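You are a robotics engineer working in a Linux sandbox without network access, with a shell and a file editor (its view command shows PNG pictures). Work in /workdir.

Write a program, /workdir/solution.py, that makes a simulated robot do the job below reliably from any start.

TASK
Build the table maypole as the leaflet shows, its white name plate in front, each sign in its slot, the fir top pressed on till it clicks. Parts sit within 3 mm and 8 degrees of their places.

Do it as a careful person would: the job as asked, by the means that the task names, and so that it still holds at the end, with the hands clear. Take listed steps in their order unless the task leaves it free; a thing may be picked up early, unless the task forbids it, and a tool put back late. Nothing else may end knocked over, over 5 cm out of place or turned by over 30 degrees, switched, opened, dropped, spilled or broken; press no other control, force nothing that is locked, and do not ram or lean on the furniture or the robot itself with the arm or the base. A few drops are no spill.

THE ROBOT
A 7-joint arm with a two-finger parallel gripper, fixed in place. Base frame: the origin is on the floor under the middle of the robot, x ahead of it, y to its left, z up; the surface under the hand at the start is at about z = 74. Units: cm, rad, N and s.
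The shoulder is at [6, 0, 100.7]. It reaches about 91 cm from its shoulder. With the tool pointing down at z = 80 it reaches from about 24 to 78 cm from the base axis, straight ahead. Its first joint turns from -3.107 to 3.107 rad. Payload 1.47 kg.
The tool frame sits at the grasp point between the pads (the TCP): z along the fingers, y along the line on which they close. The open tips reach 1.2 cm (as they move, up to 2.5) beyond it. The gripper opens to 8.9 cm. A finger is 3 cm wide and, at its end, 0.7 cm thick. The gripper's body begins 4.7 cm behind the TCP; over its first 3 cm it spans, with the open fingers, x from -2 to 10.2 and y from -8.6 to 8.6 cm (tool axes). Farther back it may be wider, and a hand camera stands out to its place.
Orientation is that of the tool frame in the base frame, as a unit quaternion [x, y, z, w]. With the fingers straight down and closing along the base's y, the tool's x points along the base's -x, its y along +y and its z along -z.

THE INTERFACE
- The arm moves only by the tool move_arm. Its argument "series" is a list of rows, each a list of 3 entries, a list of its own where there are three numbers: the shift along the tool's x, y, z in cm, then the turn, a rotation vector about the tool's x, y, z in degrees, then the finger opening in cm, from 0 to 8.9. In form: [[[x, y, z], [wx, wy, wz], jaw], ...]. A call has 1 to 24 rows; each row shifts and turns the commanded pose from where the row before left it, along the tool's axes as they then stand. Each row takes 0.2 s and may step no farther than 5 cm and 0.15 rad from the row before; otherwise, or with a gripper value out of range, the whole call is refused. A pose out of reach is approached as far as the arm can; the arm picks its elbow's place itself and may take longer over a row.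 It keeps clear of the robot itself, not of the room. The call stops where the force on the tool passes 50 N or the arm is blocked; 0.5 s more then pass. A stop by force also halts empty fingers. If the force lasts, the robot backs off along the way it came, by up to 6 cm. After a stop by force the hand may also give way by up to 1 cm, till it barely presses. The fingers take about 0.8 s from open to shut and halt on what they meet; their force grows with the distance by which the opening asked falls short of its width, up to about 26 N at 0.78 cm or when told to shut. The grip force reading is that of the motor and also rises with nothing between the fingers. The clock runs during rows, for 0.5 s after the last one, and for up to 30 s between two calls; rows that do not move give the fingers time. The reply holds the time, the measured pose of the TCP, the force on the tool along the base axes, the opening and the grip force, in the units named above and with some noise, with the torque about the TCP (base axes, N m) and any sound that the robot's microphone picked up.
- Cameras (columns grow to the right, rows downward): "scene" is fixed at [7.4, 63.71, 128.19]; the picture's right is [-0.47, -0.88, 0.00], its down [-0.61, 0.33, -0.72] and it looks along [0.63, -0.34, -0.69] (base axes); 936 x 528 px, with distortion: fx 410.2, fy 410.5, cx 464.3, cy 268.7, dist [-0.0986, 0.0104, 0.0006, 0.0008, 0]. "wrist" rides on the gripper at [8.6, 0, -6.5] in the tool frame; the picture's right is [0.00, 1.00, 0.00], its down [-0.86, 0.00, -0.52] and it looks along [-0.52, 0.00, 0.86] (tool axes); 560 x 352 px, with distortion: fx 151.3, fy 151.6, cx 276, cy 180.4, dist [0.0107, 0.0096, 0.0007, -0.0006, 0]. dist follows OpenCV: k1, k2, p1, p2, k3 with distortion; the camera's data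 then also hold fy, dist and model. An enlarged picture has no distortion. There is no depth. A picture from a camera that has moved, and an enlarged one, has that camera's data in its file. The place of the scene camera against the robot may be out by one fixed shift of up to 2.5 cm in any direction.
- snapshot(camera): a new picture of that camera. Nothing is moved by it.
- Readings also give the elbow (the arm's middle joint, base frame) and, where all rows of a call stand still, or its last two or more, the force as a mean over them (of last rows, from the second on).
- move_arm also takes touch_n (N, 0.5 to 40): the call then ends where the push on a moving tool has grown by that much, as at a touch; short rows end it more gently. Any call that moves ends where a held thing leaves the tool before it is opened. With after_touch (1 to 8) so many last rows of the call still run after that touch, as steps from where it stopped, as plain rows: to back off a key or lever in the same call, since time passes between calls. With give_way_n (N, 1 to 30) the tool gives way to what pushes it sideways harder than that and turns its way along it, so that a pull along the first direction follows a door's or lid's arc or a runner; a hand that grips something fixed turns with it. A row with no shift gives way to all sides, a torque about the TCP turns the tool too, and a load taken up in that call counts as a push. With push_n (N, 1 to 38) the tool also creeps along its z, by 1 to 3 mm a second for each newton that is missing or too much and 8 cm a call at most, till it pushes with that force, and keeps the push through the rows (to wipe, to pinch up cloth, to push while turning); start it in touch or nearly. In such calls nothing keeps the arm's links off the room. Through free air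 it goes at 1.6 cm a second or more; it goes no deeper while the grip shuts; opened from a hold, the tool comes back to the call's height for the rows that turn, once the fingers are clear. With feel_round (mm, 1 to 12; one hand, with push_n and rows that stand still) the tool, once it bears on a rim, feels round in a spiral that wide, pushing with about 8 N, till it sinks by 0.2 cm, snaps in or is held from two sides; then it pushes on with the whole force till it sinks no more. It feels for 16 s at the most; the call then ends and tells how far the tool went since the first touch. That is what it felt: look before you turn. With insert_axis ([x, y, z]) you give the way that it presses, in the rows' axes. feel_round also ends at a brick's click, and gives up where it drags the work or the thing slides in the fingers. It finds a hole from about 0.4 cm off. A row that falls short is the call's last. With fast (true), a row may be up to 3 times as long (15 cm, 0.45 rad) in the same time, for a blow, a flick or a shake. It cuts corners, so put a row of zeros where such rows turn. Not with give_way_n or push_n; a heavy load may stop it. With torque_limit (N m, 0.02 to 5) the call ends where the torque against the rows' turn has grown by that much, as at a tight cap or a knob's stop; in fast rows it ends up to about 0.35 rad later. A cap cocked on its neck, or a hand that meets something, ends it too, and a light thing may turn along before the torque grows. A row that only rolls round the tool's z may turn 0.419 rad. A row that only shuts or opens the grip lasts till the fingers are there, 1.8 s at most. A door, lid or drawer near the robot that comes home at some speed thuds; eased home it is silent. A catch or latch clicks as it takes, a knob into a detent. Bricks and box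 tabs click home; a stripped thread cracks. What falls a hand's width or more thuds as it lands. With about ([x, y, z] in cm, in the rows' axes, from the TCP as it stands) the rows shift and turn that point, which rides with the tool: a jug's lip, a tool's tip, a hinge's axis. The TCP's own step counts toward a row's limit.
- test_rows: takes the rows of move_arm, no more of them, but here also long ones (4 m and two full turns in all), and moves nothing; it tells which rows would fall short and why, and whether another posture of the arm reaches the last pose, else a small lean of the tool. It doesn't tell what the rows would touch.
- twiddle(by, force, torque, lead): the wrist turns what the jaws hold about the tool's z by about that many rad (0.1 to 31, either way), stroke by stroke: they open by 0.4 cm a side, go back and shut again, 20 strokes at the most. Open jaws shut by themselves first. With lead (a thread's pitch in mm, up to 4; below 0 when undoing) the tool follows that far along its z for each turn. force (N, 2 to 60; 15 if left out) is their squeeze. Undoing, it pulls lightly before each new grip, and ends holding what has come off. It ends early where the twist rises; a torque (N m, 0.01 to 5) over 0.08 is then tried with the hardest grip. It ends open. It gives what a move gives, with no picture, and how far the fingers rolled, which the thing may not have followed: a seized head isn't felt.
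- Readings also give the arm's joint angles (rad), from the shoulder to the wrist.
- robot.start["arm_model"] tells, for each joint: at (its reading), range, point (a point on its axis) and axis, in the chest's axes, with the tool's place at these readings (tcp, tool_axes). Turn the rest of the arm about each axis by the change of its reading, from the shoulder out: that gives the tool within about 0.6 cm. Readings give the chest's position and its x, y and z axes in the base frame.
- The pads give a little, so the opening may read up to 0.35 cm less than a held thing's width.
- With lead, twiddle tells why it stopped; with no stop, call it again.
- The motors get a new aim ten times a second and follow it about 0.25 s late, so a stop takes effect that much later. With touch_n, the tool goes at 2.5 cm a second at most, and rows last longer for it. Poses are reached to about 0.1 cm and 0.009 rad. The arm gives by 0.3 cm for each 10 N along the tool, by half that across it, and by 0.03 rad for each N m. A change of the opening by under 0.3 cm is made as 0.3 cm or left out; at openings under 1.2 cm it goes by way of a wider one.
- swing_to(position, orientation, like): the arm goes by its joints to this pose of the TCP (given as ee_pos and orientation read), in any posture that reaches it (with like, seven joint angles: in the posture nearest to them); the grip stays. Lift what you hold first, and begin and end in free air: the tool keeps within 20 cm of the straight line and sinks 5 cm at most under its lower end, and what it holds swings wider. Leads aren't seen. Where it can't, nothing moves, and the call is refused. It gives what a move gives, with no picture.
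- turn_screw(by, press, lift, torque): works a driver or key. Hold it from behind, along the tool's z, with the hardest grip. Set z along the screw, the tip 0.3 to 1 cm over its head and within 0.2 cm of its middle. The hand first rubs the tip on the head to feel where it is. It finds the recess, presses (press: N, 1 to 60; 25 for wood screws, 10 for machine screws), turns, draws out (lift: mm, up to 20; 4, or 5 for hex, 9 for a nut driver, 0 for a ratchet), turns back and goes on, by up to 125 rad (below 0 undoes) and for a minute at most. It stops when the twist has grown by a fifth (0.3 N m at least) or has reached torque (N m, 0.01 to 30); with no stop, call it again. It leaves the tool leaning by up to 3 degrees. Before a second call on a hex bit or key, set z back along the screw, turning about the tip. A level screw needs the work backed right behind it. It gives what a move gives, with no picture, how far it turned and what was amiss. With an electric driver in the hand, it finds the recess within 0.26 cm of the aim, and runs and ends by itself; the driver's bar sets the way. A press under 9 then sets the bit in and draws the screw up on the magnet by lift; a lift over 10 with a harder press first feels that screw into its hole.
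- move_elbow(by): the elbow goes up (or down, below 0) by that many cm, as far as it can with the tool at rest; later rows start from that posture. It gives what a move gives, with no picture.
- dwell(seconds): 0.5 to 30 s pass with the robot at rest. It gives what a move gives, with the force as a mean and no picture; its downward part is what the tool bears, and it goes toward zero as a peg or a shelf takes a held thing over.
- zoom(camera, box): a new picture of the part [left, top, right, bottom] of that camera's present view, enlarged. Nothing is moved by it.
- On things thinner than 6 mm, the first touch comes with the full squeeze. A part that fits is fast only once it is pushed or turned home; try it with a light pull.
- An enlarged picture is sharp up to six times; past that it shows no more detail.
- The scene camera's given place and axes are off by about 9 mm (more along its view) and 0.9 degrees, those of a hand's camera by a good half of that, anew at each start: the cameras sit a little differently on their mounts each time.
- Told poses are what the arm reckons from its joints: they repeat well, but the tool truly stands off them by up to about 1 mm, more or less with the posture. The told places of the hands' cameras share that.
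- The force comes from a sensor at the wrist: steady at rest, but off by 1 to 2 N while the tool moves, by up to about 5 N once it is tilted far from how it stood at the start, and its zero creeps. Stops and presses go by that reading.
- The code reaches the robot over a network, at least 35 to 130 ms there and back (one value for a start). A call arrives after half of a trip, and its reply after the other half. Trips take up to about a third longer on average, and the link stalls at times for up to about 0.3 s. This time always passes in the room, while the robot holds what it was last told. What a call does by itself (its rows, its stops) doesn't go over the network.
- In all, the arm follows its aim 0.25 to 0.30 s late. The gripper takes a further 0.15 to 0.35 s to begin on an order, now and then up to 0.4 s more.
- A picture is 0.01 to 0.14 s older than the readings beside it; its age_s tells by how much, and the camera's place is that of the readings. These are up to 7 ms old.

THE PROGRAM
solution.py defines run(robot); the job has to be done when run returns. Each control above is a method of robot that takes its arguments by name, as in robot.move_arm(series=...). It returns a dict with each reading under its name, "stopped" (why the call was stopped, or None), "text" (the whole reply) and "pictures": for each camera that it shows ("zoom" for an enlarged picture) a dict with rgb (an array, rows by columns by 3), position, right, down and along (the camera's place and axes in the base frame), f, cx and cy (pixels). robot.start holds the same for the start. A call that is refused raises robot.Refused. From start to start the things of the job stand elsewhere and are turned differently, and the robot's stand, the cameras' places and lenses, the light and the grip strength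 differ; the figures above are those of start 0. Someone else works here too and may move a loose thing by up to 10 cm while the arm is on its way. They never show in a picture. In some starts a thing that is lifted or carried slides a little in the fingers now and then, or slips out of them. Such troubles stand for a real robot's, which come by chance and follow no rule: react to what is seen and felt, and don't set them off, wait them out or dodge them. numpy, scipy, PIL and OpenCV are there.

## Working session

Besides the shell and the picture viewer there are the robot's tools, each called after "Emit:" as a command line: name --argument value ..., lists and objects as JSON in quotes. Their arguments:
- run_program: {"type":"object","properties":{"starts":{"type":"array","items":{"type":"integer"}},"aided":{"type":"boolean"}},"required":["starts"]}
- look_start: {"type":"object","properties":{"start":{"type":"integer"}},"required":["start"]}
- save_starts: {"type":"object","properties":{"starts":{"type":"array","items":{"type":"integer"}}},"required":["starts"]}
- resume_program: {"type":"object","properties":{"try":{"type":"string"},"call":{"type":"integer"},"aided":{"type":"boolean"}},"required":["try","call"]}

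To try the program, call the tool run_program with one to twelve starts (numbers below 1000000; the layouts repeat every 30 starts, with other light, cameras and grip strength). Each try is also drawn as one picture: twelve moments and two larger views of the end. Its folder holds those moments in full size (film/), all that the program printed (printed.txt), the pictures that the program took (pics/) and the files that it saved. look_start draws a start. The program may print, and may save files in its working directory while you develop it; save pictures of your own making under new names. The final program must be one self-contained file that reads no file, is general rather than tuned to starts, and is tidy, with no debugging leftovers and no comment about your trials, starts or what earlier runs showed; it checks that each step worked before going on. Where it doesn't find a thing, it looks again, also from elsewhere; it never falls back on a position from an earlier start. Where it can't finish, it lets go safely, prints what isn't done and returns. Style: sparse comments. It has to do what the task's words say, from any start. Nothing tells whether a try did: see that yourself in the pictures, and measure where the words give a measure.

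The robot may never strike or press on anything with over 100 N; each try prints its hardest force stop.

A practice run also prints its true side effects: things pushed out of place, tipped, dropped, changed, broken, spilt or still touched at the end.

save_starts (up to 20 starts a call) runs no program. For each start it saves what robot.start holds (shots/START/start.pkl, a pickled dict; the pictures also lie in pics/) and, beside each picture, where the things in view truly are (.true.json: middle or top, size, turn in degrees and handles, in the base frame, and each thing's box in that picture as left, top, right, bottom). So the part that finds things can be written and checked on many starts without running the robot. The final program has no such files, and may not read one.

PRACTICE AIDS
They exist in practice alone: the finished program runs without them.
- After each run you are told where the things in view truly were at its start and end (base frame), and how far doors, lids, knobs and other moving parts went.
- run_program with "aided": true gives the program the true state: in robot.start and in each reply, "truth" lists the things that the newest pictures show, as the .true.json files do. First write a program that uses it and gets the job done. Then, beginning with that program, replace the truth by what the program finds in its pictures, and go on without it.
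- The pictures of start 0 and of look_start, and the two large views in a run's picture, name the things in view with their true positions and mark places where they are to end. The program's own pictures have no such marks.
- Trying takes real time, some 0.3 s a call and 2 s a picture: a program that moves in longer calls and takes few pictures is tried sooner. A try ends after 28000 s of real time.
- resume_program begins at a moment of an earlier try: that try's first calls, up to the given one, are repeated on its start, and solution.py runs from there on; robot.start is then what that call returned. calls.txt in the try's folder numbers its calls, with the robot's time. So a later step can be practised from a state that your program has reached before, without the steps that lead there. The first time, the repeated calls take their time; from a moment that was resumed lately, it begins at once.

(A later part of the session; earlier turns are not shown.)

```bash
cd /workdir; cat src/bb_parts.py src/c_vision.py
```

```text
def foot_shape():
    return Shape([cone(6.98, 0, 6.98, 0.7, BLACK, 96, weight=0.3), cone(6.99, 0.7, 6.98, 1.73, GREEN, 96, weight=0.5),
                  cone(6.95, 1.73, 2, 2.4, GREEN, 24, weight=0), box(1, 1, 2.4, 4.22, WOOD, bevel=0.1, weight=2),
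                  box(6.23, 2.2, 2.4, 2.56, WHITE, y=-4.3, bevel=0.04)], gap=0.2)


def board_shape():
    pegs = [Solid(circle(0.42, 1.15, 12) + (x, 0, 0), circle(0.42, 2.35, 12) + (x, 0, 0), WOOD) for x in (-6.5, 6.5)]
    return Shape([box(19.9, 5.9, 0, 1.15, WOOD)] + pegs, gap=0.2)


def leaflet_shape():
    sheet = np.array([(-21, -9.6, 0.45), (21, -9.6, 0.45), (21, 5.4, 26.5), (-21, 5.4, 26.5)])
    prop = np.array([(0, -9.0, 0), (0, 9.65, 0), (0, 2.5, 20)])
    return Shape([Solid(sheet, sheet + (0, 0.1, -0.05), WHITE),
                  Solid(prop - (17, 0, 0), prop + (17, 0, 0), ANY, weight=0)], gap=0.4)


def arm_shape(length, slots):
    holes = [rectangle(1.1, 1.1, 1.18)] + [rectangle(1.5, 0.7, 1.18, x) for x in slots]
    return Shape([box(length - 0.08, 1.97, 0, 1.18, BROWN)], [rim(hole) for hole in holes])


def sign_shape(colour):
    half = [(1.19, 0, 1.1), (1.7, 0, 2.27), (1.7, 0, 4.48)]
    face = np.array(half + [(0, 0, 4.98)] + [(-x, y, z) for x, y, z in half[::-1]])

    def paint(p, n, colours):
        return np.where((np.abs(p[:, 0]) < 1.25) & (np.abs(p[:, 2] - 3.05) < 1.35), ANY, colours)
    return Shape([Solid(face - (0, 0.295, 0), face + (0, 0.295, 0), colour, bevel=0.06),
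                  box(1.38, 0.59, 0, 1.1, WOOD, bevel=0.06)], paint=paint, gap=0.11)


def wreath_shape(radius):
    tube = circle(0.545, 0, 10)[:, [0, 2, 1]] + (radius, 0, 0.6)
    ring = [Solid(apply(turn(z=a), tube), apply(turn(z=a + np.pi / 8), tube), GREEN, capped=False, weight=0.2)
            for a in np.arange(16) * np.pi / 8]
    spokes = [rod(*apply(turn(z=a), [(0.9, 0, 1.6), (radius - 0.17, 0, 1.16)]), 0.12, RED, weight=0.4)
              for a in (np.arange(4) + 0.5) * np.pi / 2]
    return Shape([cone(0.9, 0, 0.9, 2.8, WHITE)] + ring + spokes, [rim(circle(0.54, 2.8))])


def fir_shape():
    return Shape([cone(1.0, 0, 1.0, 1.6, BROWN), cone(1.8, 1.6, 1.8, 1.86, GREEN), cone(1.8, 1.86, 1.1, 2.9, GREEN),
                  cone(1.5, 2.9, 0.7, 4.2, GREEN), cone(1.0, 4.2, 0.06, 5.8, GREEN)], gap=0.12)


def tip_reach(jaw):
    """How far the finger tips stand beyond the TCP."""
    return np.sqrt(5.5 ** 2 - (jaw / 2 - 0.9) ** 2) - 3.0


def finger_poses(jaw):
    return [turn(z=a) @ shift(0, jaw / 2, tip_reach(jaw)) for a in (0, np.pi)]


FINGER = Shape([box(3.2, 0.8, -4, 0, BLACK, y=0.4), box(3.2, 1.5, -6, -2, BLACK, y=0.75)], gap=0.5)


# ---------------------------------------------------------------- the kit

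# The pads close on point, reach depth beyond it and stay above floor; a round part has no yaws.
Hold = namedtuple('Hold', 'point width depth floor yaws final', defaults=(0.0, None, True))


class Kind:
    """A sort of thing: its telling colour, the ways it may lie, its symmetry and how it may be held.

    A rest is a turn, the angle after which its heading repeats, and the number of headings to try.
    """

    def __init__(self, name, shape, colour, rests, folds=1, holds=()):
        self.name, self.shape, self.colour, self.folds, self.holds = name, shape, colour, folds, holds
        self.round = any(hold.yaws is None for hold in holds)
        self.ups = np.array([R[2, :3] for R, _, _ in rests])
        self.rests = [self.grounded(turn(z=k * period / n) @ R) for R, period, n in rests for k in range(n)]

    def grounded(self, T):
        """The pose shifted so that the thing rests on the origin."""
        return shift(*-apply(T, self.shape.middle)[:2], -apply(T, self.shape.corners)[:, 2].min()) @ T

    def levelled(self, T):
        """The pose turned into the nearest rest."""
        ups = apply(turn(z=heading(T[2]) + np.pi), self.ups) if self.round else self.ups
        up = T[:3, :3] @ ups[np.argmax(ups @ T[2, :3])]
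        centre = pose(apply(T, self.shape.middle))
        return centre @ turn(*unit(np.cross(up, UP)) * np.arccos(min(up[2], 1))) @ inv(centre) @ T


def pole_kind(name, top, hold):
    rests = [(turn(), FULL, 8)] + [(turn(y=QUARTER) @ turn(z=k * FULL / 3), FULL, 20) for k in range(3)]
    return Kind(name, pole_shape(top), RED, rests, 4, [hold])


def arm_kind(name, length, slots):
    rests = [(turn(), HALF, int(1.6 * length)), (turn(x=QUARTER), HALF, int(1.6 * length)), (turn(x=-QUARTER), HALF, 0)]
    holds = [Hold((x, 0, 0.7), 2.0, 0.52, 0.0, (0, HALF), x == 0) for x in np.linspace(-1, 1, 7) * (length / 2 - 1.8)]
    return Kind(name, arm_shape(length, slots), BROWN, rests, 2, holds)


def sign_kind(name, colour):
    rests = [(turn(), HALF, 0), (turn(x=QUARTER), FULL, 20), (turn(x=-QUARTER), FULL, 0)]
    holds = [Hold((0, 0, 3.5), 0.6, 1.25, 0.0, (0, HALF)), Hold((0, 0, 3.4), 3.4, 0.5, 0.0, (QUARTER, -QUARTER))]
    return Kind(name, sign_shape(colour), colour, rests, 2, holds)


def wreath_kind(name, radius):
    return Kind(name, wreath_shape(radius), GREEN, [(turn(), QUARTER, 6)], 4, [Hold((0, 0, 2.4), 1.8, 0.55, 1.8)])


FOOT = Kind('foot', foot_shape(), GREEN, [(turn(), FULL, 24)])
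LEAFLET = Kind('leaflet', leaflet_shape(), WHITE, [(turn(), FULL, 0)])
HOLDER = Kind('sign holder', Shape([box(19.94, 9.94, 0, 1.6, WOOD)], gap=0.2), WOOD, [(turn(), HALF, 30)])
BOARD = Kind('peg board', board_shape(), WOOD, [(turn(), HALF, 30)])
SECTION = pole_kind('pole section', [box(0.99, 0.99, 5.3, 8.5, WOOD, bevel=0.1)], Hold((0, 0, 4.4), 2.2, 1.2))
TIP = pole_kind('pole tip', [cone(0.5, 5.5, 0.5, 12.3, WOOD), cone(0.5, 12.3, 0.35, 12.5, WOOD)],
                Hold((0, 0, 7.2), 1.0, 1.3, 5.8))
LONG_ARM = arm_kind('long cross arm', 22.0, (-9, -4.6, 4.6, 9))
SHORT_ARM = arm_kind('short cross arm', 13.2, (-4.6, 4.6))
BELL, SKEP, STEIN, TREE, FLOWER, HEART = SIGNS = [
    sign_kind('red bell sign', RED), sign_kind('yellow skep sign', YELLOW), sign_kind('blue stein sign', BLUE),
    sign_kind('green fir sign', GREEN), sign_kind('black flower sign', BLACK), sign_kind('white heart sign', WHITE)]
LARGE_WREATH, SMALL_WREATH = wreath_kind('large wreath', 3.68), wreath_kind('small wreath', 2.27)
FIR_TOP = Kind('fir top', fir_shape(), GREEN, [(turn(), FULL, 1), (turn(y=1.985), FULL, 20), (turn(y=1.107), FULL, 20)],
               24, [Hold((0, 0, 1.73), 3.6, 1.25, 0.3)])
HOLDER_SLOTS = [shift(x, y, 0.5) for x in (-6.8, 0, 6.8) for y in (-3.2, 3.2)]

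# The leaflet's steps: the part, the step that brought the part it goes on (0 is the foot),
# its seat on that part, and how far it slides in.
Step = namedtuple('Step', 'kind on seat depth')
STEPS = [Step(SECTION, 0, shift(z=2.4), 1.8), Step(LONG_ARM, 1, shift(z=5.5), 3.0),
         Step(SKEP, 2, shift(-4.6, 0, 0.1), 1.1), Step(HEART, 2, shift(4.6, 0, 0.1), 1.1),
         Step(STEIN, 2, shift(-9, 0, 0.1), 1.1), Step(TREE, 2, shift(9, 0, 0.1), 1.1),
         Step(SECTION, 1, shift(z=6.7), 1.8), Step(SHORT_ARM, 7, shift(z=5.5), 3.0),
         Step(BELL, 8, shift(-4.6, 0, 0.1), 1.1), Step(FLOWER, 8, shift(4.6, 0, 0.1), 1.1),
         Step(TIP, 7, shift(z=6.7), 1.8), Step(LARGE_WREATH, 11, shift(z=5.5), 7.0),
         Step(SMALL_WREATH, 11, shift(z=8.3), 4.2), Step(FIR_TOP, 11, shift(z=11.1), 1.4)]


class Thing:
    def __init__(self, kind):
        self.kind, self.shape = kind, kind.shape
        self.pose = None
        self.hint = None

    @property
    def middle(self):
        return apply(self.pose, self.shape.middle)

    def lose(self, hint=None):
        self.hint = self.middle if hint is None else hint
        self.pose = None


# ---------------------------------------------------------------- seeing

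def colour_maps(image):
    """How well each pixel suits each colour; the image is scaled so that the table is (1, 1, 1)."""
    r, g, b = cv2.split(image)
    total = r + g + b + 0.03
    x, y, light = (r - g) / total, (g - b) / total, total / 3
    strength, hue = np.hypot(x, y), np.degrees(np.arctan2(y, x))

    def within(v, a, b, c, d):
        return np.minimum(ramp(v, a, b), ramp(v, d, c))
    red = within(hue, -35, -20, 10, 18) * ramp(strength, 0.14, 0.26)
    pale = ramp(strength, 0.125, 0.085)
    white = pale * np.maximum(ramp(light, 1.05, 1.3), 0.8 * ramp(x + y, 0.02, 0.045) * ramp(light, 0.35, 0.55))
    return np.array([
        np.full_like(r, 0.6),
        within(hue, 85, 105, 165, 180) * ramp(strength, 0.035, 0.085),
        red,
        within(hue, 2, 12, 29, 37) * within(strength, 0.06, 0.11, 0.38, 0.5) * ramp(light, 1.3, 1.0),
        within(hue, 27, 36, 60, 72) * within(strength, 0.065, 0.105, 0.3, 0.38),
        within(hue, 44, 52, 80, 92) * ramp(strength, 0.18, 0.28),
        within(hue, -170, -150, -95, -75) * ramp(strength, 0.05, 0.11),
        white,
        ramp(light, 0.55, 0.33) * ramp(strength, 0.22, 0.13),
        np.minimum(red + white, 1),
        ramp(strength, 0.075, 0.04) * ramp(light, 0.25, 0.4)], np.float32)


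class View:
    """An undistorted picture. Its camera sits at mount on the hand, which stood at hand."""

    def __init__(self, picture, hand, mount, table_colour, jaw):
        self.hand, self.mount, self.jaw = hand, mount, jaw
        self.f, self.centre = picture['f'], np.array([picture['cx'], picture['cy']])
        self.image = cv2.GaussianBlur(picture['rgb'].astype(np.float32) / np.float32(table_colour), (0, 0), 0.7)
        self.size = np.array(self.image.shape[1::-1])
        self.colours = colour_maps(self.image)
        level = np.sqrt(cv2.blur(self.image.mean(2), (9, 9)) + 0.1)[..., None]
        self.gx = cv2.Scharr(self.image, cv2.CV_32F, 1, 0) / (32 * level)
        self.gy = cv2.Scharr(self.image, cv2.CV_32F, 0, 1) / (32 * level)
        self.spread, self.load = {}, None

    @property
    def camera(self):
        return self.hand @ self.mount

    def project(self, points):
        p = apply(inv(self.camera), points)
        return self.centre + self.f * p[..., :2] / np.maximum(p[..., 2:], 0.01)

    def inside(self, pixels, margin=2):
        return np.all((pixels > margin) & (pixels < self.size - 1 - margin), axis=-1)

    def scale(self, point):
        """Pixels to the cm at that point."""
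        return self.f / max(apply(inv(self.camera), point)[2], 1.0)

    def maps(self, slack):
        """Colour maps, then edge maps for eight directions, widened by about slack pixels."""
        slack = int(np.round(1.5 ** np.round(np.log(max(slack, 1)) / np.log(1.5))))
        if slack not in self.spread:
            xx, yy, xy = dot(self.gx, self.gx), dot(self.gy, self.gy), dot(self.gx, self.gy)
            strength = np.sqrt(np.hypot(xx - yy, 2 * xy))
            angle = np.arctan2(2 * xy, xx - yy)
            disc = cv2.getStructuringElement(cv2.MORPH_ELLIPSE, (slack // 2 * 2 + 1,) * 2)
            edges = [cv2.dilate(np.float32(ramp(strength, 0.015, 0.11) * ramp(np.cos(angle - k * np.pi / 4), 0.3, 0.9)),
                                disc) for k in range(8)]
            blurred = [cv2.GaussianBlur(m, (0, 0), 0.5 * slack) for m in list(self.colours) + edges]
            self.spread[slack] = np.uint8(255 * np.array(blurred))
        return self.spread[slack]


def sample(image, pixels):
    pixels = np.float32(pixels)
    return cv2.remap(image, pixels[..., 0], pixels[..., 1], cv2.INTER_CUBIC, borderMode=cv2.BORDER_REPLICATE)


def in_sight(shape, T, view, points, others):
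    """Which of the shape's points lie in the picture, hidden by nothing."""
    eye, world = view.camera[:3, 3], apply(T, points)
    seen = np.flatnonzero(view.inside(view.project(world)))
    target = apply(T, shape.middle)
    blockers = [(shape, T, -0.012)] + [(s, P, 0.06) for s, P in others]
    blockers += [(FINGER, view.hand @ P, 0.05) for P in finger_poses(view.jaw)]
    if view.load:
        blockers.append((view.load[0], view.hand @ view.load[1], 0.15))
    for other, P, grow in blockers:
        middle = apply(P, other.middle) - eye
        along = np.clip(middle @ (target - eye) / np.sum((target - eye) ** 2), 0, 1)
        if len(seen) and np.linalg.norm(middle - along * (target - eye)) < other.radius + shape.radius:
            back = inv(P)
            seen = seen[~other.hides(apply(back, eye), apply(back, world[seen]), grow)]
    return seen


def outline(shape, T, view, others=()):
    """The visible edge points, and in the picture their places and outward normals."""
    e = shape.edges
    eye = apply(inv(T), view.camera[:3, 3])
    rays = unit(eye - e[:, :3])
    c1, c2 = dot(rays, e[:, 6:9]), dot(rays, e[:, 9:12])
    brink = (c1 > 0) != (c2 > 0)
    index = np.flatnonzero(brink | (e[:, 17] > 0) & (np.minimum(c1, c2) > 0.12))
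    index = index[in_sight(shape, T, view, e[index, :3], others)]
    e, rays, brink = e[index], rays[index], brink[index]
    n1, n2, inward = e[:, 6:9], e[:, 9:12], e[:, 12:15]
    across = unit(np.cross(rays, e[:, 3:6]))
    across *= np.where(dot(across, inward) > 0, -1, 1)[:, None]
    # a rounded edge shows a little inside the sharp one
    bulge = np.where(brink[:, None], across, -inward)
    points = e[:, :3] + e[:, 18:] * (bulge - (n1 + n2) / (1 + dot(n1, n2))[:, None])
    pixels = view.project(apply(T, points))
    tangent = unit(view.project(apply(T, points + 0.01 * e[:, 3:6])) - pixels)
    normal = np.c_[-tangent[:, 1], tangent[:, 0]]
    normal *= np.sign(dot(normal, view.project(apply(T, points + 0.01 * across)) - pixels))[:, None]
    crease = ~brink & (dot(n1, n2) < 0.99)
    return points, pixels, normal, e[:, 15].astype(int), e[:, 16] * np.where(crease, 0.3, 1.0), index


def surface(shape, T, view, others=(), most=400):
    eye = apply(inv(T), view.camera[:3, 3])
    index = np.flatnonzero((dot(unit(eye - shape.points), shape.normals) > 0.2) & (shape.colours != ANY))[:most]
    seen = index[in_sight(shape, T, view, shape.points[index], others)]
    return shape.points[seen], shape.colours[seen], len(seen) / max(len(index), 1)


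def match(shape, T, view, reach, others=()):
    """Looks up to reach cm to both sides of each edge point for that edge in the picture."""
    points, pixels, normal, colour, weight, index = outline(shape, T, view, others)
    if not len(points):
        return points, pixels, normal, weight, weight, index
    span = max(2.0, reach * view.scale(apply(T, shape.middle)))
    t = np.arange(-np.ceil(span) - 1, np.ceil(span) + 1.1, 0.5)
    line = pixels[:, None] + t[:, None] * normal[:, None]
    gx, gy = sample(view.gx, line), sample(view.gy, line)
    nx, ny = normal[:, :1, None], normal[:, 1:, None]
    step = np.linalg.norm(gx * nx + gy * ny, axis=2)
    clean = np.maximum(step - 1.2 * np.linalg.norm(gx * ny - gy * nx, axis=2) - 0.008, 0)
    within = np.clip(np.round(line - 2.5 * normal[:, None]), 0, view.size - 1).astype(int)
    merit = clean / (clean + 0.05) * (0.4 + 0.6 * view.colours[colour[:, None], within[..., 1], within[..., 0]])
    merit = merit[:, 2:-2] * ((step[:, 2:-2] >= step[:, 1:-3]) & (step[:, 2:-2] > step[:, 3:-1]))
    k = np.argmax(merit * np.exp(-(t[2:-2] / span) ** 2), axis=1)
    rows = np.arange(len(k))
    before, peak, after = step[rows, k], step[rows, k + 2], step[rows, k + 4]
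    offset = t[k + 2] + np.clip(0.5 * (after - before) / np.maximum(2 * peak - before - after, 1e-6), -0.5, 0.5)
    return points, pixels + offset[:, None] * normal, normal, weight * merit[rows, k], weight, index


def refine(shape, T, views, spread, others=(), reaches=(0.3, 0.2, 0.12, 0.07, 0.05), prior=None, frame=None):
    """Fits the shape's edges to the views.

    spread tells how far the pose may be from prior along and about the axes of frame,
    by default the base's axes at the shape's origin.
    """
    prior = T if prior is None else prior
    frame = pose(prior[:3, 3]) if frame is None else frame
    change = inv(frame) @ T @ inv(prior) @ frame
    x = np.r_[change[:3, 3], rotvec(change[:3, :3])]
    stiffness = np.diag(1 / np.square(np.maximum(spread, 1e-5)))
    for reach in reaches:
        matches = [(view, match(shape, T, view, reach, others)) for view in views]
        for _ in range(4):
            H, g = stiffness.copy(), -stiffness @ x
            for view, (points, found, normal, weight, _, _) in matches:
                camera, world = view.camera, apply(T, points)
                p = apply(inv(camera), world)
                pull = np.c_[normal, -dot(normal, p[:, :2]) / p[:, 2]] * view.f / p[:, 2:] @ camera[:3, :3].T
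                J = np.hstack([pull @ frame[:3, :3], np.cross(world - apply(frame, x[:3]), pull) @ frame[:3, :3]])
                error = dot(found - view.project(world), normal)
                width = max(0.7, 0.4 * reach * view.scale(apply(T, shape.middle)))
                w = 6 * weight / (1 + (error / width) ** 2) ** 2
                H += J.T @ (J * w[:, None])
                g += J.T @ (w * error)
            x += np.linalg.solve(H, g)
            T = frame @ pose(x[:3], rot(x[3:])) @ inv(frame) @ prior
    return T


def agreement(shape, T, views, others=()):
    """From 0 to 1: how well the edges and the colours in the views bear out the pose."""
    hit = length = good = count = 0.0
    for view in views:
        points, found, normal, weight, full, _ = match(shape, T, view, 0.08, others)
        error = dot(found - view.project(apply(T, points)), normal)
        width = max(1.2, 0.04 * view.scale(apply(T, shape.middle)))
        hit += np.sum(np.minimum(3 * weight, full) * np.exp(-(error / width) ** 2))
        length += full.sum()
        points, colours, _ = surface(shape, T, view, others)
        u, v = np.round(view.project(apply(T, points))).astype(int).T
        good += view.colours[colours, v, u].sum()
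        count += len(points)
    return np.sqrt(hit / (length + 0.5) * good / (count + 5))


def scores(shape, T, offsets, views, slack, others=(), most=50):
    """A quick measure of fit for the pose T shifted by each of the offsets."""
    total, share = np.zeros((2, len(offsets))), 0.3
    for view in views:
        skin, colours, seen = surface(shape, T, view, others, most)
        if seen < 0.15:
            continue
        points, _, normal, _, weight, _ = outline(shape, T, view, others)
        if not len(points):
            continue
        k = np.searchsorted(np.cumsum(weight), (np.arange(most) + 0.5) / most * weight.sum())
        ways = len(view.colours) + np.round(np.arctan2(normal[k, 1], normal[k, 0]) * 8 / np.pi).astype(int) % 8
        maps = view.maps(slack * view.scale(apply(T, shape.middle)))
        pixels = view.project(apply(T, np.vstack([skin, points[k]])) + offsets[:, None])
        pixels = np.clip(pixels + 0.5, 0, view.size - 1).astype(int)
        values = maps[np.r_[colours, ways], pixels[..., 1], pixels[..., 0]]
        total += seen * np.array([values[:, :len(skin)].mean(1), values[:, len(skin):].mean(1)]) / 255
        share += seen
    return np.sqrt(total[0] * total[1]) / share


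def search(shape, poses, offsets, views, slack, others=()):
    """Each of the poses at its best offset, the best first."""
    found = []
    for T in poses:
        values = scores(shape, T, offsets, views, slack, others)
        found.append((values.max(), pose(offsets[values.argmax()]) @ T))
    return sorted(found, key=lambda item: -item[0])
```

```bash
cd /workdir; cat src/d_find.py src/e_motion.py
```

```text
# ---------------------------------------------------------------- finding

def colour_spots(kind, views, known, centre, reach, most):
    """Places on the table with a patch of the kind's colour that no known thing accounts for."""
    axis = np.arange(-reach, reach, 0.5)
    ground = (centre + grid(axis, axis, [1.5])).reshape(len(axis), len(axis), 3)
    votes, count = np.zeros(ground.shape[:2]), 0.3
    for view in views:
        shown = view.colours[kind.colour].copy()
        for shape, T in list(known) + [(FINGER, view.hand @ P) for P in finger_poses(view.jaw)]:
            for solid in shape.solids:
                alike = solid.colour == kind.colour or solid.colour == STRIPED and kind.colour in (RED, WHITE)
                if alike or shape is LEAFLET.shape:
                    points = apply(T, shape.cloud if shape is LEAFLET.shape else solid.corners)
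                    points = points[apply(inv(view.camera), points)[:, 2] > 2]
                    if len(points):
                        hull = cv2.convexHull(np.int32(view.project(points)))
                        cv2.polylines(cv2.fillConvexPoly(shown, hull, 0), [hull], True, 0, 5)
        pixels = view.project(ground)
        votes += sample(shown, pixels) * view.inside(pixels)
        count += view.inside(pixels)
    votes /= count
    sigma = 0.6 * min(kind.shape.radius, 7)
    blobs = cv2.GaussianBlur(votes, (0, 0), sigma) - 0.9 * cv2.GaussianBlur(votes, (0, 0), 4 * sigma)
    peaks = (blobs == cv2.dilate(blobs, np.ones((9, 9)))) & (blobs > 0.015)
    spots = ground[peaks][np.argsort(-blobs[peaks])] - 1.5 * UP
    around = np.vstack([circle(kind.shape.radius + extra, 0) for extra in (2, 5, 8)])
    return [spot for spot in spots[:40] if bareness(spot + around, views) > 0.25][:most]


def best_views(views, point, most=3):
    showing = [view for view in views if view.inside(view.project(point), 8)]
    return sorted(showing, key=lambda view: -view.f / np.linalg.norm(view.camera[:3, 3] - point))[:most]


def overlap(shape, T, others):
    """The share of the shape's surface that lies within the others."""
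    points = apply(T, shape.points[:300] - 0.15 * shape.normals[:300])
    inside = np.zeros(len(points), bool)
    for other, P in others:
        if np.linalg.norm(apply(P, other.middle) - apply(T, shape.middle)) < other.radius + shape.radius:
            inside |= other.distance(apply(inv(P), points)) < 0
    return inside.mean()


def bareness(points, views):
    """How much of the plain table top the views show at the points."""
    values = [np.zeros(1)]
    for view in views:
        pixels = view.project(points)
        u, v = pixels[view.inside(pixels)].astype(int).T
        values.append(view.colours[BARE, v, u])
    return np.concatenate(values).mean()


def fit_resting(kind, T, views, others, tilt=0.01, rise=0.15, reaches=(0.6, 0.45, 0.3, 0.2, 0.12, 0.07)):
    frame, spread = pose(apply(T, kind.shape.middle)), [1, 1, rise, tilt, tilt, 0.5]
    if kind.round and lean(T) > 1:
        frame, spread[3] = frame @ turn(z=heading(T[:3, 2])), 0.5 if kind.colour == RED else tilt
    return refine(kind.shape, T, views, spread, others, reaches, frame=frame)


def sightings(kind, views, known, spots, guesses=(), reach=None):
    """Poses of such a thing near the spots or the guesses, with their agreement, the likeliest first."""
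    shape, rough = kind.shape, []
    reach = reach or max(2.5, 0.75 * shape.radius if kind.colour in (BROWN, WOOD, GREEN) else 0)
    axis = np.arange(-reach, reach + 0.1, 0.5)
    offsets = grid(axis, axis, (0, 1.3, 2.3) if kind.holds else (0,))
    for spot in spots:
        rough += search(shape, [pose(spot) @ T for T in kind.rests], offsets, best_views(views, spot + 2 * UP), 0.5)[:4]
    rough = [T for _, T in sorted(rough, key=lambda item: -item[0]) if overlap(shape, T, known) < 0.3]
    found = []
    for T in rough[:8] + [T for T in guesses if overlap(shape, T, known) < 0.3]:
        near = best_views(views, apply(T, shape.middle))
        T = fit_resting(kind, T, near, known)
        if overlap(shape, T, known) < 0.3:
            around = apply(T, shape.middle) + circle(0.6 * shape.radius + 3, -1)
            found.append((agreement(shape, T, near, known) * min(0.75 + 0.6 * bareness(around, near), 1), T))
    return sorted(found, key=lambda item: -item[0])


def find_leaflet(views, foot):
    poses = [foot @ shift(y=25) @ turn(z=a) for a in np.arange(-0.6, 0.61, 0.04)]
    offsets = grid(np.arange(-35, 36), np.arange(-14, 25), [0]) @ foot[:3, :3].T
    rough = search(LEAFLET.shape, poses, offsets, views, 1.0)[:4]
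    fits = [fit_resting(LEAFLET, T, views, (), reaches=(1.5, 1.0, 0.6, 0.4)) for _, T in rough]
    return max(((agreement(LEAFLET.shape, T, views), T) for T in fits), key=lambda item: item[0])


class Eyes:
    """The wrist camera."""

    def __init__(self, robot, arm):
        self.robot, self.arm = robot, arm
        self.lens = robot.snapshot(camera='wrist')['pictures']['wrist']
        self.told = inv(arm.hand) @ self.camera(self.lens)
        self.mount = self.told
        self.table_colour = None

    @staticmethod
    def camera(picture):
        axes = np.array([picture['right'], picture['down'], picture['along']]).T
        return pose(picture['position'], Rotation.from_matrix(axes).as_matrix())

    def shoot(self, point, radius):
        """A view of all within radius of the point."""
        lens, p = self.lens, apply(inv(self.arm.hand @ self.mount), point)
        size = np.array(lens['rgb'].shape[1::-1])
        depth = max(p[2], 1.0)
        half = size * np.clip(lens['f'] * radius * np.linalg.norm(p) / depth ** 2 / size[1], 1 / 12, 1 / 2)
        centre = np.clip((lens['cx'], lens['cy']) + lens['f'] * p[:2] / depth, half, size - half)
        picture = self.robot.zoom(camera='wrist', box=np.r_[centre - half, centre + half].tolist())['pictures']['zoom']
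        if self.table_colour is None:
            self.table_colour = self.commonest_colour(picture['rgb'])
        return View(picture, self.camera(picture) @ inv(self.told), self.mount, self.table_colour, self.arm.width)

    @staticmethod
    def commonest_colour(rgb):
        h, w = rgb.shape[:2]
        pixels = np.float32(rgb[h // 5:h // 2:2, w // 4:3 * w // 4:2]).reshape(-1, 3) + 1
        logs = np.log(pixels)
        tones = np.c_[np.diff(logs) / 0.03, logs.mean(1) / 0.25]
        return np.median(pixels[max(cKDTree(tones).query_ball_point(tones[::20], 1), key=len)], axis=0)

    def calibrate(self, views, foot):
        """Finds the camera's true place on the hand from views of the foot; gives the foot's pose."""
        shape, start, axis = FOOT.shape, self.mount, np.arange(-2.4, 2.5, 0.2)
        matches = []
        for view in views:
            T = search(shape, [foot], grid(axis, axis, (-1, 0, 1)), [view], 0.3)[0][1]
            matches.append(match(shape, fit_resting(FOOT, T, [view], (), rise=1), view, 0.08))

        def placed(x):
            return pose(x[6:9]) @ foot @ turn(z=x[9])

        def errors(x):
            self.mount = pose(x[:3]) @ start @ turn(*x[3:6])
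            parts = [x[:3] / 0.5, x[3:6] / 0.01]
            for view, (points, found, normal, weight, _, _) in zip(views, matches):
                view.mount = self.mount
                parts.append(np.sqrt(6 * weight) * dot(found - view.project(apply(placed(x), points)), normal))
            return np.concatenate(parts)
        x = np.zeros(10)
        for reach in (0.25, 0.12, 0.08, 0.08):
            x = least_squares(errors, x, loss='soft_l1', f_scale=0.5).x
            errors(x)
            matches = [match(shape, placed(x), view, reach) for view in views]
        note('calib', x[:3], np.degrees(x[3:6]), placed(x)[:3, 3], np.median(abs(errors(x))))  #DEV
        return placed(x)


# ---------------------------------------------------------------- moving

def hand_boxes(jaw):
    """Boxes round the hand, as middles and half sizes. All but the fingers have a margin."""
    y, z = jaw / 2, tip_reach(jaw)
    finger = [(-1.5, 1.5, y, y + 0.75, z - 2, z - 0.4), (-1.1, 1.1, y, y + 0.75, z - 1, z),
              (-1.65, 1.65, y, y + 1.6, z - 6, z - 2), (-1.9, 1.9, y, y + 4.4, -9, z - 4.6)]
    body = [(-2.6, 2.6, -6, 6, -9, -4.5), (-4.6, 4.6, -6, 6, -17, -7.2), (6.2, 10.8, -2.2, 2.2, -9.5, -4.1),
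            (3, 9, -1.5, 1.5, -14, -8), (-7.4, -3, -3.5, 3.5, -14, -8.2)]
    boxes = np.array(finger + [(a, b, -d, -c, e, f) for a, b, c, d, e, f in finger] + body).reshape(-1, 3, 2)
    return boxes.mean(2), (boxes[..., 1] - boxes[..., 0]) / 2


class Room:
    """Tells how clear of the things and the table the arm is, with that opening and that load."""

    def __init__(self, chain, table, things, jaw, load=None):
        self.chain, self.table, self.jaw, self.load = chain, table, jaw, load
        self.cloud = np.vstack([apply(T, shape.cloud) for shape, T in things] + [np.zeros((1, 3))])
        self.tree = cKDTree(self.cloud)

    def hand_gap(self, H, jaw=None, floor=True):
        middles, halves = hand_boxes(self.jaw if jaw is None else jaw)
        gap = np.min(apply(H, middles)[:, 2] - halves @ np.abs(H[2, :3])) - self.table + 0.15 if floor else 4.0
        p = apply(inv(H), self.cloud)
        p = p[np.all((p > (middles - halves).min(0) - 4) & (p < (middles + halves).max(0) + 4), axis=1)]
        if len(p):
            gap = min(gap, (np.abs(p[:, None] - middles) - halves).max(2).min())
        return min(gap, 4.0)

    def load_gap(self, points):
        return min(self.tree.query(points, distance_upper_bound=4.0)[0].min(), 4.0)

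    def link_gap(self, H, joints):
        line = np.vstack([spaced(joints[3], joints[4], 3), spaced(joints[4], joints[6], 3), joints[[4, 6]],
                          apply(H, [(0, 0, -19), (0, 0, -25)])])
        return min(self.tree.query(line, distance_upper_bound=11.0)[0].min(), line[:, 2].min() - self.table) - 7.0

    def gap(self, q):
        H, joints, _ = self.chain.forward(q)
        gaps = [self.hand_gap(H), self.link_gap(H, joints), np.linalg.norm((H[:3, 3] - self.chain.shoulder)[:2]) - 22]
        if self.load is not None:
            points = apply(H, self.load)
            gaps += [self.load_gap(points), points[:, 2].min() - self.table]
        return min(gaps)

    def route(self, start, goal, clear=2.5):
        """Joint positions between which straight moves lead from start to goal."""
        chain, rng = self.chain, np.random.default_rng(1)
        ends, nodes = np.array([start, goal]), [start, goal]
        for q, rise, inward in itertools.product((start, goal, (start + goal) / 2), (4, 9, 15, 24), (0, 8, 18)):
            H = chain.forward(q)[0]
            nodes.append(chain.solve(pose(rise * UP - inward * unit((H[:3, 3] - chain.shoulder) * (1, 1, 0))) @ H, q))
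        for t in rng.random(30):
            q = start + t * (goal - start) + rng.normal(size=7) * (0.3, 0.3, 0, 0.3, 0.2, 0.2, 0.5)
            nodes.append(q if chain.allows(q) else None)
        nodes = np.array([q for q in nodes if q is not None])
        slack = np.array([self.gap(start), self.gap(goal)]) - 0.25

        def free(q):
            return self.gap(q) > min(clear, np.min(slack + 0.15 * np.linalg.norm((ends - q) * LEVERS, axis=1)))
        nodes = nodes[[free(q) for q in nodes]]
        lengths = np.linalg.norm((nodes[:, None] - nodes) * LEVERS, axis=2) + 4
        proven = set()
        while True:
            before = dijkstra(lengths, indices=1, return_predecessors=True)[1]
            if before[0] < 0:
                raise NoWay('no clear way for the arm')
            path = [0]
            while path[-1] != 1:
                path.append(before[path[-1]])
            for a, b in sorted(set(zip(path, path[1:])) - proven):
                steps = rng.permutation(spaced(nodes[a] * LEVERS, nodes[b] * LEVERS, 1.5)) / LEVERS
                if not all(free(q) for q in steps):
                    lengths[a, b] = lengths[b, a] = 0
                    break
                proven.add((a, b))
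            else:
                return nodes[path]


class Arm:
    """The robot's controls and its newest readings."""

    def __init__(self, robot):
        self.robot, self.chain = robot, Chain(robot.start)
        self.clicked = False
        self.read(robot.start)
        self.aim, self.jaw = self.hand, OPEN

    def read(self, reply):
        self.hand = pose(reply['ee_pos'], Rotation.from_quat(reply['orientation']).as_matrix())
        self.joints = np.array(reply['joint angles'])
        self.width = reply['grip_width']
        self.force = np.array(reply.get('mean force', reply['force']))
        self.clicked |= any(sound in str(reply.get('heard')) for sound in ('snap', 'click'))
        self.reply = reply

    def posture(self):
        return self.chain.solve(self.aim, self.joints, strict=False)

    def follow(self, poses, slack=1.5, **options):
        """Goes through the poses; tells whether it got to the end."""
        for k in range(0, len(poses), 24):
            rows = []
            for T in poses[k:k + 24]:
                step = inv(self.aim) @ T
                rows.append([step[:3, 3].tolist(), np.degrees(rotvec(step[:3, :3])).tolist(), float(self.jaw)])
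                self.aim = T
            self.read(self.robot.move_arm(series=rows, **options))
            if self.reply['stopped'] or apart(self.hand, self.aim)[0] > slack:
                self.aim = self.hand
                return False
        return True

    def line(self, T, step=3.0, **options):
        distance, angle = apart(self.aim, T)
        n = int(max(distance / step, angle / 0.13)) + 1
        return self.follow([blend(self.aim, T, (k + 1) / n) for k in range(n)], **options)

    def set_jaw(self, opening):
        self.jaw = min(opening, OPEN)
        self.follow([self.aim])

    def swing(self, T, q):
        self.read(self.robot.swing_to(position=T[:3, 3].tolist(), like=q.tolist(),
                                      orientation=Rotation.from_matrix(T[:3, :3]).as_quat().tolist()))
        self.aim = self.hand

    def travel(self, T, room):
        """Goes to T round all that is in the way."""
        start, goal = self.posture(), self.chain.solve(T)
        if start is None or goal is None:
            raise NoWay('a pose is out of reach')
        path = room.route(start, goal)
        for a, b in zip(path, path[1:]):
            fine = [self.chain.forward(a + t * (b - a))[0] for t in np.linspace(0, 1, 21)]
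            n = int(20 * max(max(d / 4.5, w / 0.135) for d, w in map(apart, fine, fine[1:]))) + 1
            if not self.follow([self.chain.forward(a + (k + 1) / n * (b - a))[0] for k in range(n)]):
                raise Trouble('the arm was stopped on its way')
            if abs(self.joints[2]) > 0.3 and room.gap(b) > 2.4:
                self.swing(self.aim, b)

    def settle(self, T, point):
        """Goes to T, and then trims the place of that point of the tool's frame."""
        self.line(T, step=1.0, touch_n=6)
        for _ in range(5):
            error = apply(T, point) - apply(self.hand, point)
            if np.linalg.norm(error * (1, 1, 0.4)) < 0.04 or np.linalg.norm(error) > 0.6:
                break
            self.line(pose(0.8 * error) @ self.aim)
```

```bash
cd /workdir; cat src/f_plan.py; cat dev/harness.py dev/build.py dev/lib.py
```

```text
# ---------------------------------------------------------------- planning grips

# tool is the tool's pose in the part's frame.
Grip = namedtuple('Grip', 'cost tool hold opening', defaults=(OPEN,))
FINGER_END = np.array([(1.5, 0, -0.4), (1.1, 0, 0), (-1.1, 0, 0), (-1.5, 0, -0.4)])


def grips(kind, T):
    """All ways to hold a part that lies at T, the plainest first."""
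    found, upright = [], lean(T) < 0.35
    for hold in kind.holds:
        yaws = hold.yaws or (np.arange(24) * FULL / 24 if upright else heading(T[2]) + np.array([0, HALF]))
        floor = max(apply(T, kind.shape.corners)[:, 2].min() + 0.12, T[2, 3] + hold.floor if upright else 0)
        for yaw, tilt in itertools.product(yaws, np.radians(np.arange(-120, 121, 7.5))):
            H = T @ hand_pose(hold.point, yaw, tilt)
            if H[2, 2] > -0.4 or abs(H[2, 1]) > 0.5:
                continue
            H = H @ shift(np.clip(1.6 * H[2, 0], -0.8, 0.8), 0, hold.depth)
            H = shift(z=max(0, floor - apply(H, FINGER_END)[:, 2].min())) @ H @ shift(z=-tip_reach(hold.width))
            found.append(Grip(2 * abs(tilt) + np.arccos(min(-H[2, 2], 1)) + 0.1 * abs(hold.point[0]), inv(T) @ H, hold))
    return sorted(found, key=lambda grip: grip.cost)


def headroom(shape, T, H):
    """How far the hand has to rise from H to be clear of the part at T."""
    return max(apply(T, shape.corners)[:, 2].max() - apply(H, FINGER_END + 2.5 * UP)[:, 2].min() + 3, 6)


def strain(room, H, rise, width, openings):
    """How awkward it is to come down to H and work the fingers there, and with which opening; or None."""
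    q = room.chain.solve(H)
    if q is None or room.chain.solve(shift(z=rise) @ H, q) is None:
        return None
    if room.link_gap(H, room.chain.forward(q)[1]) < 0 or room.hand_gap(H, width) < 0:
        return None
    best = None
    for k, spare in enumerate(openings):
        opening = min(width + spare, OPEN)
        gap = min(room.hand_gap(shift(z=z) @ H, opening, floor=False) for z in np.linspace(0, rise, 6))
        cost = 0.4 * k + 1.5 * max(0.7 - gap, 0) + 0.05 * q[6] ** 2 + 0.1 * q[4] ** 2 + max(0.9 - q[3], 0)
        if gap > 0.05 and (best is None or cost < best[0]):
            best = cost, opening
        if gap > 0.7:
            break
    return best


def picks(room, kind, T, final):
    """The grips that the arm can take on a part at T."""
    own = Room(room.chain, room.table, [(kind.shape, T)], OPEN)
    for grip in grips(kind, T):
        H, width = T @ grip.tool, grip.hold.width
        if (grip.hold.final or not final) and own.hand_gap(H, width + 0.8, floor=False) > 0:
            effort = strain(room, H, headroom(kind.shape, T, H), width, (2.4, 1.4, 0.8))
            if effort:
                yield grip._replace(cost=grip.cost + effort[0], opening=effort[1])


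def seating(room, step, goal, tool, width):
    """The cost of the best of the part's like poses at the goal, its turn, and the opening that lets go; or None."""
    options, folds = [], step.kind.folds
    for k in range(folds):
        T = goal @ turn(z=k * FULL / folds)
        rise = max(step.depth + 4, headroom(step.kind.shape, T, T @ tool))
        effort = strain(room, T @ tool, rise, width, (1.4, 0.8, 0.35))
        if effort:
            reversed_sign = k > 0 and step.kind in SIGNS
            options.append((effort[0] + 0.8 * reversed_sign, turn(z=k * FULL / folds), effort[1]))
    return min(options, key=lambda option: option[0], default=None)


def direct_grip(room, step, T, goal, choices=16):
    """A grip that takes the part from T straight to its seat, or None."""
    options = []
    for grip in picks(room, step.kind, T, final=True):
        seat = seating(room, step, goal, grip.tool, grip.hold.width)
        if seat:
            options.append(grip._replace(cost=grip.cost + seat[0]))
            if len(options) >= choices:
                break
    return min(options, key=lambda grip: grip.cost, default=None)


def layings(kind, T, spots):
    """Poses in which the part, now at T, could be put down."""
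    rests = [turn()] * (kind not in SIGNS) + [kind.levelled(T)] * bool(lean(T) > 0.6)
    for rest, spot, k in itertools.product(rests, spots, (0, 1, -1, 2, -2, 3, -3, 4, -4, 5, -5, 6)):
        yield pose(spot) @ kind.grounded(turn(z=k * FULL / 12) @ rest)


def can_lay(room, kind, T, tool, width):
    return strain(room, T @ tool, headroom(kind.shape, T, T @ tool), width, (1.4,)) is not None


def viewpoints(room, hand, shape, T, others, beside=None):
    """Poses of the hand from which the camera sees the thing well, and from another side than beside."""
    target, options = apply(T, shape.middle), []
    distance = max(18.0, 2.7 * shape.radius)
    points = apply(T, shape.points[:30] + 0.1 * shape.normals[:30])
    near = [(s, inv(P)) for s, P in others if np.linalg.norm(apply(P, s.middle) - target) < s.radius + distance]
    for slant, k in itertools.product((0.42, 0.75), range(10)):
        way = apply(turn(z=k * FULL / 10) @ turn(y=slant), UP)
        if beside is not None and way @ unit(beside - target) > 0.87:
            continue
        eye = target + distance * way
        hidden = np.any([s.hides(apply(B, eye), apply(B, points)) for s, B in near], axis=0).mean()
        bearing = room.chain.bearing(eye)
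        for side, pitch, back in itertools.product((azimuth(hand), bearing, bearing + 1.3, bearing - 1.3),
                                                   (0.05, 0.33), (0, 7)):
            outward = way @ (np.cos(side), np.sin(side), 0)
            H = hand_pose(eye + back * way, side, pitch - np.arctan2(outward, way[2])) @ shift(-8.6, 0, 6.5)
            far, angle = apart(hand, H)
            options.append((6 * hidden + slant + far / 30 + angle + back / 8 + 0.2 * abs(wrap(side - bearing)), H))
    for _, H in sorted(options, key=lambda option: option[0]):
        q = room.chain.solve(H) if room.hand_gap(H) > 3 else None
        if q is not None and room.gap(q) > 3:
            yield H


# ---- dev harness
import pickle, time, traceback
np.set_printoptions(precision=2, suppress=True, linewidth=200)
class Tap:
    def __init__(s, robot):
        s.r = robot; s.Refused = robot.Refused; s.start = robot.start; s.log = [('start', {}, s.strip(robot.start))]; s.truth = []; s.t = 0
    def strip(s, o):
        return dict(o, pictures={c: {k: v for k, v in p.items() if k != 'rgb'} for c, p in (o.get('pictures') or {}).items()})
    def __getattr__(s, name):
        def call(**kw):
            o = getattr(s.r, name)(**kw); s.log.append((name, kw, s.strip(o))); s.t = o.get('t', s.t)
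            if o.get('truth') and name == 'zoom': s.truth = o['truth']
            if o.get('heard') or o.get('stopped') and 'as much as was asked' not in o['stopped']: note('!!', name, o.get('stopped'), o.get('heard'), o.get('ee_pos'), o.get('grip_width'))
            return o
        return call
def note(*a): print('[%d %.0fs]' % (len(TAP.log) - 1, TAP.t), *a)
def delta(frame, A, B):
    D = inv(frame) @ B @ inv(A) @ frame
    return '(%.2f %.2f %.2f|%.1f %.1f %.1f)' % (*D[:3, 3], *np.degrees(rotvec(D[:3, :3])))
def report(tag, thing, score, *more):
    text = ''
    if thing.pose is not None:
        text = '%s lean %.0f yaw %.0f' % (thing.middle, np.degrees(lean(thing.pose)), np.degrees(heading(thing.pose[:3, 0])))
        L = [t for t in TAP.truth if thing.kind.name in t['name']]
        if L and tag != 'find':
            t = min(L, key=lambda t: np.linalg.norm(thing.middle - t['centre'])); text += ' err %s yaw %s tilt %s' % (thing.middle - t['centre'], t['yaw'], t['tilt'])
    note(' ', tag, thing.kind.name, '%.2f' % score, text, *more)
_run = run
def run(robot):
    global TAP
    TAP = Tap(robot); t0 = time.process_time()
    try: _run(TAP)
    except Exception: print('CRASH', traceback.format_exc())
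    note('cpu', round(time.process_time() - t0))
    if not getattr(robot, 'replay', False):
        pickle.dump(TAP.log, open('log.pkl', 'wb')); print(' ' * 2500)
import glob,sys
s=''.join(open(f).read() for f in sorted(glob.glob('src/*.py')))
if 'final' in sys.argv: s=''.join(l for l in s.splitlines(True) if not l.rstrip().endswith('#DEV'))
else: s+=open('dev/harness.py').read()+''.join(open(f).read() for f in sys.argv[1:])
open('solution.py','w').write(s); compile(s,'solution.py','exec'); print(len(s.splitlines()),'lines')
import glob as _g
for _f in sorted(_g.glob('src/*.py')): exec(compile(open(_f).read(),_f,'exec'))
exec(open('dev/util.py').read())
def note(*a): print(*a)
```

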